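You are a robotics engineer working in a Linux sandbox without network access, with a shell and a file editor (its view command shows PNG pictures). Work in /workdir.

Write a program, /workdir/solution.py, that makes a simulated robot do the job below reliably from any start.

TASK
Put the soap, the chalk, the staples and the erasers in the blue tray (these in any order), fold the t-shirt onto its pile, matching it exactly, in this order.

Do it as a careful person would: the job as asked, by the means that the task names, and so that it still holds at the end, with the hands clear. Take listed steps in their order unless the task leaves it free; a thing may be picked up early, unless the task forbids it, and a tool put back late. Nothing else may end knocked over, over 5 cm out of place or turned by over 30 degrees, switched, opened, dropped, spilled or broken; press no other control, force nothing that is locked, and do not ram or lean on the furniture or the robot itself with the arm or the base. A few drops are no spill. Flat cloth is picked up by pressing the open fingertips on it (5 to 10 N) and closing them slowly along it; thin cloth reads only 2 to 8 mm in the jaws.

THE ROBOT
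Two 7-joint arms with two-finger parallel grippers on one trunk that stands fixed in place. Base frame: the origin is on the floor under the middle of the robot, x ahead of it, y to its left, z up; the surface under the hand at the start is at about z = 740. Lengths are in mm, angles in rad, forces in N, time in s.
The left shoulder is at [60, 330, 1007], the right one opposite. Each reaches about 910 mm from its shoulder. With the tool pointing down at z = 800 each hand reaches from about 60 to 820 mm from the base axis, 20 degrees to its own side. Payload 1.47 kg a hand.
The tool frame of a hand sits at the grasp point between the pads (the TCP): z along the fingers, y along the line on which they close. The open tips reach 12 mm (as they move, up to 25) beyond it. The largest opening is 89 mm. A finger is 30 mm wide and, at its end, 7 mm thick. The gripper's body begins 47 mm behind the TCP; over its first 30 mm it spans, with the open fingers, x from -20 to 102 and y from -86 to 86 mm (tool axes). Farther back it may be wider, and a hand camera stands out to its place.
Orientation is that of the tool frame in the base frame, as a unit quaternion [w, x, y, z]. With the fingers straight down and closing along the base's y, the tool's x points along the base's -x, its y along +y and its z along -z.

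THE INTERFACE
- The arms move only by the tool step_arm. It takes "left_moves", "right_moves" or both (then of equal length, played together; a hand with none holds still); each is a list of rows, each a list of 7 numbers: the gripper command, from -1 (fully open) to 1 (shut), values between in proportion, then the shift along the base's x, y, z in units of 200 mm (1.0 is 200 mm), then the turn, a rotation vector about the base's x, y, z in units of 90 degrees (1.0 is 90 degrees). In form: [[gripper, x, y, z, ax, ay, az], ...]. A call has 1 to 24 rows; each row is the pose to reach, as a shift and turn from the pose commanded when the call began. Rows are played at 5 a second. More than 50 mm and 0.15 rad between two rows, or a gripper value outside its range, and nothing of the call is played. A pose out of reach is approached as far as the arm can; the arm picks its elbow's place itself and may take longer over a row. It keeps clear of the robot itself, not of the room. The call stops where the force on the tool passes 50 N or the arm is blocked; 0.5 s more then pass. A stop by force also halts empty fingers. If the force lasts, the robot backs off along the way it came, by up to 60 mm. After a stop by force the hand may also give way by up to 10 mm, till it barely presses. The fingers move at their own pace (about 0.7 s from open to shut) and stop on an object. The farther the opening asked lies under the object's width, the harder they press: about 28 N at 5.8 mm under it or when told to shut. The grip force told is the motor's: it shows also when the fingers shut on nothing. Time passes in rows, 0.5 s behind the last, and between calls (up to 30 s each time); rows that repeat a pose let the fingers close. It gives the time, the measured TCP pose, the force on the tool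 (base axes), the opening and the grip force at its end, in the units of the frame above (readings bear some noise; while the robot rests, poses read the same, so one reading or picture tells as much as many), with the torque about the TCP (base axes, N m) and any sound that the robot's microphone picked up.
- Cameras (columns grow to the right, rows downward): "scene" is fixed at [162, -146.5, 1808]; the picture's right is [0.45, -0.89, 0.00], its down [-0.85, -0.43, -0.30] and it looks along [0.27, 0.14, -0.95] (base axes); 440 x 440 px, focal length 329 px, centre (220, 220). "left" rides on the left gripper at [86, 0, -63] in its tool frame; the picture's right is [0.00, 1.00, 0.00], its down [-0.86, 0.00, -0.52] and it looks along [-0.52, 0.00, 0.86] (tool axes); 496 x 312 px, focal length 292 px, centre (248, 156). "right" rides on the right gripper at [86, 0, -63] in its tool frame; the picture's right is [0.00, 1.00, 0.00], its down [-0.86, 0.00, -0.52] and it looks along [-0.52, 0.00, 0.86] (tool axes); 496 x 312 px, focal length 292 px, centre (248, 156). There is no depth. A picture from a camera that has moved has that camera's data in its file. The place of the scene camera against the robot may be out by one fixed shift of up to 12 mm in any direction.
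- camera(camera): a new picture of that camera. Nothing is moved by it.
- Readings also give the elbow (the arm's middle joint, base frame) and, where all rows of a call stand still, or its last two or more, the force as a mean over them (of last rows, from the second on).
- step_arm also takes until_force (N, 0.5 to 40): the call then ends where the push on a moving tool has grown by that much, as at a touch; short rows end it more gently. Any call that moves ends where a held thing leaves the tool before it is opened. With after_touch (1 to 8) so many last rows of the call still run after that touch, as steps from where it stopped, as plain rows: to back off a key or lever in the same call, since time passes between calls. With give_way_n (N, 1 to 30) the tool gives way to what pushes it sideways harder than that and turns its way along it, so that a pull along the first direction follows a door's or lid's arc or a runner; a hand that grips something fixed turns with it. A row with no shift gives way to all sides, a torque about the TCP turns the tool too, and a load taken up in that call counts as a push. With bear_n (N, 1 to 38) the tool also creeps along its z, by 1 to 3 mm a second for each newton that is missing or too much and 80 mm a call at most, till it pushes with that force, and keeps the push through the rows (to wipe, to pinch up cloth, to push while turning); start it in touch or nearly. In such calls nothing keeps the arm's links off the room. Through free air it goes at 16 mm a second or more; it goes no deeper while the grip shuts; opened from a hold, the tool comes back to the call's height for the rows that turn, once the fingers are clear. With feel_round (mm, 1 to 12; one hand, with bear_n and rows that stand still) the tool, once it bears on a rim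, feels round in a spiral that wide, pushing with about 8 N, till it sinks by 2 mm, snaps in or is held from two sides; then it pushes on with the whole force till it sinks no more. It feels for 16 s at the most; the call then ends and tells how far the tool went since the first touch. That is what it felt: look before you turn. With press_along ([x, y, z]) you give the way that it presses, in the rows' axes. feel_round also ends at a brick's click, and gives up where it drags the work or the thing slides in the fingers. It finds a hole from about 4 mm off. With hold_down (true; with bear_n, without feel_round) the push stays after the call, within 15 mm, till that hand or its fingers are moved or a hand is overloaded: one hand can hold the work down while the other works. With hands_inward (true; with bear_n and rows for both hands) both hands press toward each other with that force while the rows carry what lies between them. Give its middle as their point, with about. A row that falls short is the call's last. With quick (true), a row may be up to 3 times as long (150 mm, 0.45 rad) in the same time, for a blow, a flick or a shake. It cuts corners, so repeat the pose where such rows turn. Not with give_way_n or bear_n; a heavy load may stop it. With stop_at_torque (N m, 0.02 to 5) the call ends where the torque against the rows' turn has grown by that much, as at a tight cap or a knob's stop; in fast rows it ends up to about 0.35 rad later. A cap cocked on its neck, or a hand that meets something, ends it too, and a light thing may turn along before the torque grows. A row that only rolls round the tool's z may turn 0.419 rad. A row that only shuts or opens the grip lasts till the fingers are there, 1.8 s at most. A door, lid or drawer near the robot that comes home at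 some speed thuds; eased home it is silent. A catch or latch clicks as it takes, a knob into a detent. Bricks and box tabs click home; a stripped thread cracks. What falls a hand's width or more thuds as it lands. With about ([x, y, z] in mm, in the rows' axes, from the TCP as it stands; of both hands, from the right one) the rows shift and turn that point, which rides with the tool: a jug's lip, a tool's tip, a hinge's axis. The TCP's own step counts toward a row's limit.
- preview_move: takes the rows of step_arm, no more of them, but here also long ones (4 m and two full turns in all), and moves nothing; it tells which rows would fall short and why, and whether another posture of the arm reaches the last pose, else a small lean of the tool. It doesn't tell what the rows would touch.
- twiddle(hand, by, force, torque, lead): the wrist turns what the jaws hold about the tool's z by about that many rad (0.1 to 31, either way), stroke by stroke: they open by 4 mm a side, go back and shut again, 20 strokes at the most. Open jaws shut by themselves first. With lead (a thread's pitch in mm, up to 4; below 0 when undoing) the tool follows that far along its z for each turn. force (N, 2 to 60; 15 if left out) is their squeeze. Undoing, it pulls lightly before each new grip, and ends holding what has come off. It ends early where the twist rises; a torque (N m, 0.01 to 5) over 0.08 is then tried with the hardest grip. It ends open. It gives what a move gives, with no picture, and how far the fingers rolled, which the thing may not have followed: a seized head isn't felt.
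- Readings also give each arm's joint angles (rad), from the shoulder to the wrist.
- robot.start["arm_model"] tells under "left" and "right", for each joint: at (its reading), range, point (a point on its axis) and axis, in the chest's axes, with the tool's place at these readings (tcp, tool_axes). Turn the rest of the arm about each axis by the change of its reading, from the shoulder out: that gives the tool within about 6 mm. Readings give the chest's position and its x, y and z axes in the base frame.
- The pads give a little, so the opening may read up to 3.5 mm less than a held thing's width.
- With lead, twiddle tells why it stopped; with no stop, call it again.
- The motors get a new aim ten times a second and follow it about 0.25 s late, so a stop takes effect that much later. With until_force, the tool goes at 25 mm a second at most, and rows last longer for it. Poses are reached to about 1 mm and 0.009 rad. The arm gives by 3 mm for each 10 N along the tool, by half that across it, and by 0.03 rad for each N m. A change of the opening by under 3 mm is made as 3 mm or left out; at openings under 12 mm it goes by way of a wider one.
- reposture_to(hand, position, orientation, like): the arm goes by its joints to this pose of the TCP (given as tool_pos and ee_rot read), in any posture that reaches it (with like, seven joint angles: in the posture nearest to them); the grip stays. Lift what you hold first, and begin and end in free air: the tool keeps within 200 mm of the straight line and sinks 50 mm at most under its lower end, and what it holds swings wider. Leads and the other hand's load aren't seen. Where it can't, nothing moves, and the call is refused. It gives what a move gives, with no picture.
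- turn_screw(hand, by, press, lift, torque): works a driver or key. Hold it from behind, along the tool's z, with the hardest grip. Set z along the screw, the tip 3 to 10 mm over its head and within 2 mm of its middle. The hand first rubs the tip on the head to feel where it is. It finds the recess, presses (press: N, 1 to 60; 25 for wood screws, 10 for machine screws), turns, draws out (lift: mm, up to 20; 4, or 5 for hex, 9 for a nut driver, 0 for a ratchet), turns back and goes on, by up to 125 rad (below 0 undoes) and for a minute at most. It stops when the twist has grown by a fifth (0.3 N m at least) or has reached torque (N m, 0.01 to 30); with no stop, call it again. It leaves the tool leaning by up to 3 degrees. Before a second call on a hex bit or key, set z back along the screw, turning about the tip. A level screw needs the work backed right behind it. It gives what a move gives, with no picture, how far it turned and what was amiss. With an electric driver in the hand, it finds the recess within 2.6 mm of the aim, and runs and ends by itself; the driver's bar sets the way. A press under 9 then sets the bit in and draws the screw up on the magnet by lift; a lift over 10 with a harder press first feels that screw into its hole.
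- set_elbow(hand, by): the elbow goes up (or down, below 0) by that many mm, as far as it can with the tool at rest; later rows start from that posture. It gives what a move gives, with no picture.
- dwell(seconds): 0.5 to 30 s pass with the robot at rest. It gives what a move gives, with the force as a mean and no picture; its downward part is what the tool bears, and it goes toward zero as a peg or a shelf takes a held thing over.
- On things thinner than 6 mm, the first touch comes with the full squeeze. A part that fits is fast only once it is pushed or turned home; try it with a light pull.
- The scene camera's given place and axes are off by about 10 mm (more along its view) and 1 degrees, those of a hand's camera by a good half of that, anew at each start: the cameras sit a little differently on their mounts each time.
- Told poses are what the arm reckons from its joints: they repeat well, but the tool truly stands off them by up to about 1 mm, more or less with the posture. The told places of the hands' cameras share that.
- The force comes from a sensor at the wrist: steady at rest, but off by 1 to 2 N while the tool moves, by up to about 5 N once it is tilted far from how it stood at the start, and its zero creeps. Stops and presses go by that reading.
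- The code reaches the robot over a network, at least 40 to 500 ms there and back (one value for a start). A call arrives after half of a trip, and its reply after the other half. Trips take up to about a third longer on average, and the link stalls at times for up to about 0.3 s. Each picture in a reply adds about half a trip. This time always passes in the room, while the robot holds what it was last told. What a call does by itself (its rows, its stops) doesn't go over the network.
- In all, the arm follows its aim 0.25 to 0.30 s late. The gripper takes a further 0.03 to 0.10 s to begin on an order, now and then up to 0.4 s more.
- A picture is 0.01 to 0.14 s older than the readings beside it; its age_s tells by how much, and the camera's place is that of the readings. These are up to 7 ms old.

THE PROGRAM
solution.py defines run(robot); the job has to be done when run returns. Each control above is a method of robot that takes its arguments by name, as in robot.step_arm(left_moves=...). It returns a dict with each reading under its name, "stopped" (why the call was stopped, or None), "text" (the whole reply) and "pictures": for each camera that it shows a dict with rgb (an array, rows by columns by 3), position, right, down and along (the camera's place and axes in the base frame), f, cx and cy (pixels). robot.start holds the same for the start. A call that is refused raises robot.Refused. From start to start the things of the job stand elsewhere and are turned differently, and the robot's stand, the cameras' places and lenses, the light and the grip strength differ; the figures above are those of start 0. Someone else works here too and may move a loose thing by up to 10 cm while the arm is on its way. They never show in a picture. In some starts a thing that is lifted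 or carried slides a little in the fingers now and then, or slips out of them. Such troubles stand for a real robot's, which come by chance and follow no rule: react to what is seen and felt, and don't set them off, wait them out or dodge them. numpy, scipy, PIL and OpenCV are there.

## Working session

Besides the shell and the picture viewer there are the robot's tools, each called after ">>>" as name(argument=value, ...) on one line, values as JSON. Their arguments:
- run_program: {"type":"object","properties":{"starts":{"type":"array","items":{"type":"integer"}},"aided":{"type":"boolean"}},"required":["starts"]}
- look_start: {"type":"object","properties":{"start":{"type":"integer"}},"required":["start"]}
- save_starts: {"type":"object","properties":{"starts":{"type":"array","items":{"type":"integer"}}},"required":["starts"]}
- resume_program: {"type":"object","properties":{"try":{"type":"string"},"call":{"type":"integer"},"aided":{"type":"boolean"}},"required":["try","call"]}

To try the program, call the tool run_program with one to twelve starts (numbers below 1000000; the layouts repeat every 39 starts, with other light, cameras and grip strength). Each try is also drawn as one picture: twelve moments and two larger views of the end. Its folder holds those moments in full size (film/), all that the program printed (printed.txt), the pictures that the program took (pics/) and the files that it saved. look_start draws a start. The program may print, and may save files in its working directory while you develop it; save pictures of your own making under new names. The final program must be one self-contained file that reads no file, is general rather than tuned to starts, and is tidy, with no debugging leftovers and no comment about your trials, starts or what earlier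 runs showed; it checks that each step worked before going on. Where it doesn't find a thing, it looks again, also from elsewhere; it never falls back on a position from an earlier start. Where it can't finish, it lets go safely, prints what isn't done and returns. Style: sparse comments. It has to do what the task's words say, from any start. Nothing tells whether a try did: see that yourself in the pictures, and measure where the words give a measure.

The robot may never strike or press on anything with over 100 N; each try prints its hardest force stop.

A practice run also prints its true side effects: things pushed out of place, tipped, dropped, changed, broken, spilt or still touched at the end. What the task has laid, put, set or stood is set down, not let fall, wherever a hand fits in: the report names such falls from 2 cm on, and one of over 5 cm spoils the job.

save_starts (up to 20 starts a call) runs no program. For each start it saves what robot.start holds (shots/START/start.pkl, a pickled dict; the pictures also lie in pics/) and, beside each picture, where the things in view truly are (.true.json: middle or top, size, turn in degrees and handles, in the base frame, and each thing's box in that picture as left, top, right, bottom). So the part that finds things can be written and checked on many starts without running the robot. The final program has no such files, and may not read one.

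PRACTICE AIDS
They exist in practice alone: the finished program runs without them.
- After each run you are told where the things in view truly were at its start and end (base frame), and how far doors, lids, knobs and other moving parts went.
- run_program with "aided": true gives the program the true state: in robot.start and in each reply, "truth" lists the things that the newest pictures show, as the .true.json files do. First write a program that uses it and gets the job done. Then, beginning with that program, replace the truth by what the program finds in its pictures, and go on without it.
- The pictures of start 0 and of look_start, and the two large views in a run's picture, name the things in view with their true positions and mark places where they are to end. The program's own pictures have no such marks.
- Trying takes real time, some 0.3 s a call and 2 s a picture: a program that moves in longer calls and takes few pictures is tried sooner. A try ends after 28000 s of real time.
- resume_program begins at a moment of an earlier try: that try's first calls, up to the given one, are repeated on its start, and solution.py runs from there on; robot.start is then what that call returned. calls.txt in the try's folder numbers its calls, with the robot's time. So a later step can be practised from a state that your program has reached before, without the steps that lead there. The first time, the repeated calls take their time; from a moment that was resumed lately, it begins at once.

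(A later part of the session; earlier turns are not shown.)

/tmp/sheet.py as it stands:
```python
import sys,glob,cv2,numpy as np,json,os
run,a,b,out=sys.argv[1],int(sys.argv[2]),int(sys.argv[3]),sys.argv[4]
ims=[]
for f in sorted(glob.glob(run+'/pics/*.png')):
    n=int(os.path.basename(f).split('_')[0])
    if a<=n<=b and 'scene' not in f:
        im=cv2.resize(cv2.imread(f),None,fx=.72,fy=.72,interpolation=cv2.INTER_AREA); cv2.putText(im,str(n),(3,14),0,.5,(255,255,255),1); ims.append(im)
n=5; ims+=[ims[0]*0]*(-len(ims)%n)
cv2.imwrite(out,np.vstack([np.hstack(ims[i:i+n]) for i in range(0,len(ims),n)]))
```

```bash
cd /workdir && python3 /tmp/sheet.py runs/025_start789 1 300 v/s789a.png; python3 /tmp/sheet.py runs/025_start789 301 560 v/s789b.png; python3 /tmp/sheet.py runs/025_start789 561 900 v/s789c.png; cat src/i_board.py src/j_fold.py src/k_run.py
```

```text
# ---------------------------------------------------------------- the pile's board

FAR, LEFT, NEAR, RIGHT = range(4)
FRICTION_RADIUS = 96.0
SWING = 0.8


class Shove:
    """A push with open fingers against one edge of a board, on an arc to a new pose."""

    def __init__(self, board, side, centre, yaw):
        self.board, self.side, self.centre, self.yaw = copy(board), side, centre, yaw
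        self.swing, self.out = yaw - board.yaw, unit(side * np.pi / 2)
        self.travel = turned(centre - board.centre, -board.yaw - self.swing / 2) / np.sinc(self.swing / 2 / np.pi)
        self.length = -self.out @ self.travel
        depth, breadth = BOARD[side % 2] / 2, BOARD[1 - side % 2] / 2
        # the fingers straddle the line of the force that gives this arc
        aside = (FRICTION_RADIUS ** 2 * self.swing - depth * perp(self.out) @ self.travel) / max(self.length, 1)
        aside = np.clip(aside, 58 - breadth, breadth - 58)
        self.touch = (depth + (-3 if side == NEAR else 15)) * self.out + aside * perp(self.out)
        self.camera, self.lean, self.gap = (0.0, 0.4, 40) if side == NEAR else (wrap(side * np.pi / 2), -0.08, 24)
        while self.lean < 0.4 and not in_reach("left", *self.pose(0, self.gap, 22)):
            self.lean += 0.04

    def pose(self, share, back=0.0, height=0.0):
        board, swing = self.board, share * self.swing
        middle = board.centre + turned(self.travel, board.yaw + swing / 2) * share * np.sinc(swing / 2 / np.pi)
        turn = orient(board.yaw + swing + self.camera, self.lean)
        xy = middle + turned(self.touch + back * self.out, board.yaw + swing)
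        return at(xy, TABLE + 2.5 + 15 * abs(np.sin(self.lean)) + height) + turn.apply([0, 0, 12]), turn

    def room(self):
        """How near the left wrist comes to its shoulder, which limits pushes on the near edge."""
        return norm(shoulder_to_wrist("left", *self.pose(0, self.gap)))

    def hand(self):
        if self.room() < 205 and in_reach("right", *self.pose(1)):
            return "right"
        return "left" if self.room() > 188 else None

    def do(self, bench):
        arms, hand, pose = bench.arms, self.hand(), self.pose
        if not hand or self.length < 8:
            return True
        bench.settle({**PARK, hand: reaching(hand, *pose(0, 60, 170))})
        arms.go({hand: [pose(0, self.gap, 22)]})
        arms.go({hand: [pose(0, self.gap)]}, until_force=6)
        pushed = arms.tip(hand)[2] < pose(0)[0][2] + 2
        pushed = pushed and arms.go({hand: [pose(share) for share in np.linspace(0, 1, 7)]}, step=14)
        clear = arms.tip(hand) + at(20 * turned(self.out, self.yaw), 6)
        arms.go({hand: [reaching(hand, clear + [0, 0, rise], arms.turn[hand]) for rise in (0, 130)]})
        if hand == "right":
            bench.park(hand)
        if pushed:
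            bench.board_is_at(self.centre, self.yaw)
        return pushed


def slide_board(bench, *pushes):
    for push in pushes:
        for _ in range(3):
            pushed = Shove(bench.board, *push).do(bench)
            bench.look_at_board()
            if pushed:
                break


def side_toward(board, centre):
    """The edge on which to push the board toward a place."""
    ahead, left = board.local(centre)
    return (NEAR if ahead > 0 else FAR) if abs(ahead) > abs(left) else (RIGHT if left > 0 else LEFT)


def fetch_board(bench, shirt):
    """Slides the pile to where both hands reach it, clear of the shirt."""
    home, yaw = bench.home, bench.home.yaw / 2 + SWING
    x = max(bench.edge + 150, 420)
    for shift in range(200, 100, -10):
        centre = np.array([x, home.centre[1] - shift])
        if Block(centre, yaw, BOARD, TABLE).beyond(shirt.rim).min() > 14:
            break
    bench.look_at_board()
    forward = np.array([min(home.centre[0] - 75, x - 10), home.centre[1] - 8])
    slide_board(bench, (FAR, forward, home.yaw), (LEFT, centre, yaw))
    for _ in range(3):
        if norm(bench.board.centre - centre) < 45:
            return
        slide_board(bench, (side_toward(bench.board, centre), centre, yaw))
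    raise Failed("the pile could not be brought within reach")


def way_home(board, home):
    """The next pushes that bring the board back."""
    if home.local(board.centre)[1] > -60:
        last = side_toward(board, home.centre), home.centre, home.yaw
        detour = LEFT, board.centre - 190 * perp(unit(board.yaw + 0.4)), board.yaw + SWING
        return [last if Shove(board, *last).hand() else detour]
    goal, yaw = home.centre + [8, -4], board.yaw
    for _ in range(4):
        ways = np.array([unit((board.yaw + yaw) / 2), perp(unit((yaw + home.yaw) / 2))])
        ahead = np.linalg.solve(ways.T, goal - board.centre)[0]
        yaw = board.yaw - np.clip(ahead / 320, 0, 0.5)
    short = np.array([min(home.centre[0] - 60, board.centre[0] - 20), home.centre[1] - 6])
    first, last = (NEAR, board.centre + ahead * ways[0], yaw), (NEAR, home.centre, home.yaw)
    if Shove(Block(short, home.yaw, BOARD, TABLE), *last).room() > 212 or not Shove(board, *first).hand():
        return [(RIGHT, short, home.yaw), last]
    return [first, (RIGHT, goal, home.yaw)][int(ahead < 15):]


def return_board(bench):
    home, board = bench.home, bench.board
    for attempt in range(7):
        slack = 1 if attempt < 4 else 2
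        if norm(board.centre - home.centre) < 20 * slack and abs(board.yaw - home.yaw) < 0.15 * slack:
            return
        slide_board(bench, *way_home(board, home))
    raise Failed("the pile's board would not go back to its place")


# ---------------------------------------------------------------- folding

HALF_LINE = 198  # above the hem
SIDE_LINE = 91  # beside the shirt's middle
BITE = 56
STROKE = 274  # height plus leftward place of the hands while the far side is laid on the pile


def fold_in_half(bench, body):
    """Hangs the shirt from its half line and lays it beside the tray, collar to the left, hem underneath."""
    left, right = ((body.middle + s * (side - 19) * perp(body.up), body.up) for s, side in zip((1, -1), body.sides))
    span = Span.take(bench, (left, right), (np.pi, 0.0), freedom=0.3, depths=(0,))
    if not span:
        return None
    line = 0.0 if span.swapped else np.pi
    end = np.array([np.clip(bench.edge + 250, 490, 555), bench.tray.corners()[:, 1].max() + 42])
    done = span.hang_and_lay(end + [0, 205], end, (line, line), 205, span.pose[4] + 20, pitch=0.5)
    return look_at_half(bench, end + [0, 100]) if done else None


def straight_edge(shirt, outward):
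    """A point on the long edge that faces outward, and the way along it, to the left."""
    rim = shirt.rim[(shirt.normal @ outward > 0.9) & (shirt.rim @ outward > (shirt.rim @ outward).max() - 45)]
    across, along = rim @ outward, rim @ perp(outward)
    fit = least_squares(lambda q: q[0] + q[1] * (along - along.mean()) - across, [np.median(across), 0.0],
                        loss="soft_l1", f_scale=2.0).x
    return fit[0] * outward + along.mean() * perp(outward), hat(perp(outward) + fit[1] * outward)


class Half:
    """The shirt folded in half: the middle of its fold, the way to the collar and its measures."""

    def __init__(self, shirt, collar):
        edge, way = straight_edge(shirt, np.array([0, -1.0]))
        self.shirt, sun, self.up = shirt, shirt.mark[0], perp(way)
        self.fold = edge + way * ((sun - edge) @ way)
        along, aside = shirt.frame(self.fold, self.up)
        self.length = np.percentile(along[abs(aside) < 70], 99.7)
        self.sun = (sun - edge) @ self.up
        self.neck = (shirt.point(collar) - sun) @ perp(self.up)
        band = aside[(along > 8) & (along < 24)]
        self.sides = band.max(initial=0), -band.min(initial=0)

    def flaw(self):
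        """The worst deviation, as a share of what is allowed."""
        return max(abs(self.length - 225) / 16, abs(self.sun - 100) / 16, abs(self.neck) / 15,
                   (162 - min(self.sides)) / 13)


def look_at_half(bench, centre, slack=0.0):
    shirt = look_at_shirt(bench, centre)
    collar = shirt.collar(slack)
    return Half(shirt, collar) if shirt.mark and collar is not None else None


def halve(bench):
    for attempt in count():
        half = fold_in_half(bench, spread(bench))
        if half and half.flaw() < min(1 + 0.2 * attempt, 1.8):
            return half


def fold_onto_pile(bench, half):
    """Hangs the halved shirt from one side's fold line and lays it to and fro, so that both sides end underneath."""
    arms, pile, shirt, up = bench.arms, bench.pile, half.shirt, half.up
    on_line = half.fold + up * half.length / 2 - SIDE_LINE * perp(up)
    grasps = {"left": (shirt.end_of(on_line + half.neck * perp(up), up) - 30 * up, angle(up), 0.0),
              "right": (shirt.end_of(on_line, -up) + 27 * up, angle(up), 0.5)}
    if not pinch(bench, grasps, BITE, least=4.2, z=TABLE + 12, force=10):
        return False
    span = Span(bench, grasps, lean=0.5)
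    middle = pile.centre + pile.axis * ((span.pose[:2] - on_line) @ up + 4)
    left, end = perp(pile.axis), BITE / 2 - 103

    def key(aside, height, pitch=0.0):
        return [*middle + aside * left, PILE_TOP + height, pile.yaw, span.pose[4], pitch]

    done = (span.carry([[*span.pose[:2] + 60 * perp(up), TABLE + 200, *span.pose[3:]],
                        [*span.pose[:2] + 100 * perp(up), PILE_TOP + 335, *span.pose[3:]]], step=35)
            and span.carry([key(STROKE - 335, 335)], step=30, pause=2)
            and span.tighten(span.pose[4] + 15)
            and span.carry([key(105, STROKE - 105)], step=22, pause=1)
            and span.carry([key(45, STROKE - 140, 0.24), key(end + 40, 60, 0.48), key(end, 24, 0.6)], step=18))
    let_go(arms, HANDS, gap=30, away=-15 * left)
    return done


def pat_down(bench):
    """Flattens the folds, which bulge most at the near end."""
    arms, pile = bench.arms, bench.pile
    for along, aside in ((-90, 50), (-90, -45), (-25, -45), (-25, 50)):
        xy = pile.centre + along * pile.axis + aside * perp(pile.axis)
        grasp = level_grasp("left", at(xy, PILE_TOP), pile.yaw, 0.3)
        if grasp and arms.go({"left": [(at(xy, PILE_TOP + 75), orient(*grasp), 50)]}):
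            arms.go({"left": [(at(xy, PILE_TOP - 5),)]}, until_force=6)
            arms.go({"left": [(at(xy, PILE_TOP + 75),)]}, step=20)


def creases(view, pile):
    """The depth of broad and of sharp shadows on the top shirt's plain cloth, as a share of what is allowed."""
    teal = view.colour("teal")
    weight = ndi.binary_erosion(teal, disc(4)).astype(float)
    along, aside = pile.local(view.xy).transpose(2, 0, 1)
    plain = ndi.binary_erosion(teal, disc(6)) & (np.hypot(along - 118, aside) > 85)

    def shadow(fine, coarse, half, percentile):
        near, far = (ndi.gaussian_filter(view.light * weight, s) / (ndi.gaussian_filter(weight, s) + 1e-3)
                     for s in (fine, coarse))
        where = plain & (abs(along) < half[0]) & (abs(aside) < half[1])
        return np.percentile((far - near)[where], percentile) if where.any() else np.inf

    return max(shadow(2.5, 10, (92, 72), 99) / 0.11, shadow(1.5, 5, (100, 85), 99.7) / 0.09)


def matches_pile(bench, slack):
    """Whether the top shirt is smooth and agrees with the pile in outline and print."""
    pile = bench.pile
    view = TopView(bench.look_down(pile.centre, 1200), pile.centre, 200, z=PILE_TOP + 18, step=1.0)
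    blobs = view.blobs(view.colour("teal") | view.colour("orange"), 25000, gap=6)
    top = blobs and Outline(view, ndi.binary_fill_holes(blobs[0]))
    if not top or not top.mark:
        return False
    rim = pile.local(top.rim)
    overhang = np.concatenate([rim.max(0), -rim.min(0)]) - np.tile(FOLDED[:2], 2) / 2
    sun = pile.local(top.mark[0]) - (-5, 0)
    feet = top.feet(pile.axis)
    twist = wrap(angle(feet[0] - feet[1]) - angle(perp(pile.axis)))
    misfit = max(*abs(overhang) / 13, *abs(sun) / 19, abs(twist) / 0.14)
    return misfit < 1 + slack / 3 and creases(view, pile) < 1 + slack


def clear_away(bench):
    """Takes the shirt from the pile, or from wherever it fell, and lays it along the tray."""
    pile, y = bench.pile, bench.tray.corners()[:, 1].max() + 115
    for attempt in range(3):
        shirt = find_shirt(TopView(bench.look_down(pile.centre - [0, 100], 1350), pile.centre, 450), pile)
        if shirt:
            grasp, z = grasp_near(bench, shirt, shirt.farthest(pile.centre)), TABLE + 14
        else:
            corner = pile.centre + (85 - 30 * attempt) * pile.axis - 65 * perp(pile.axis)
            grasp, z = (corner, pile.yaw, 0.0), PILE_TOP + 22
        if trail(bench, grasp, np.array([bench.edge + 70, y]), np.array([750.0, y]), z):
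            return
    raise Failed("the t-shirt could not be taken up again")


def stack_shirt(bench):
    """Folds the shirt onto its pile, and does it over while it doesn't match."""
    bench.find_home()
    for attempt in count():
        slack = min(0.15 * attempt, 0.3)
        half = halve(bench)
        fetch_board(bench, half.shirt)
        half = look_at_half(bench, half.fold + half.up * half.length / 2, slack=0.4)
        laid = half and half.flaw() < 2 and fold_onto_pile(bench, half)
        if laid and matches_pile(bench, slack):
            pat_down(bench)
            return_board(bench)
            if matches_pile(bench, slack + 0.3):
                return
        if laid and bench.arms.state["time"] > PATIENCE - 600:
            raise Failed("the t-shirt lies on its pile but does not match it")
        clear_away(bench)
        return_board(bench)


# ---------------------------------------------------------------- the job

def give_up(bench):
    """Lets go, and puts the pile back if it was moved."""
    shut = [hand for hand in HANDS if bench.arms.gap[hand] < 20]
    if shut:
        let_go(bench.arms, shut, gap=60)
    if bench.home:
        try:
            return_board(bench)
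        except Failed as reason:
            print(f"Not done: putting the pile back ({reason}).")


def run(robot):
    bench = Bench(robot)
    to_do = ["putting the boxes in the tray", "folding the t-shirt onto its pile"]
    try:
        bench.survey()
        stow_boxes(bench)
        to_do.pop(0)
        stack_shirt(bench)
    except Failed as reason:
        print(f"Not done: {' and '.join(to_do)} ({reason}).")
        give_up(bench)
    bench.arms.rise(HANDS, 900)
    bench.settle(PARK)
```

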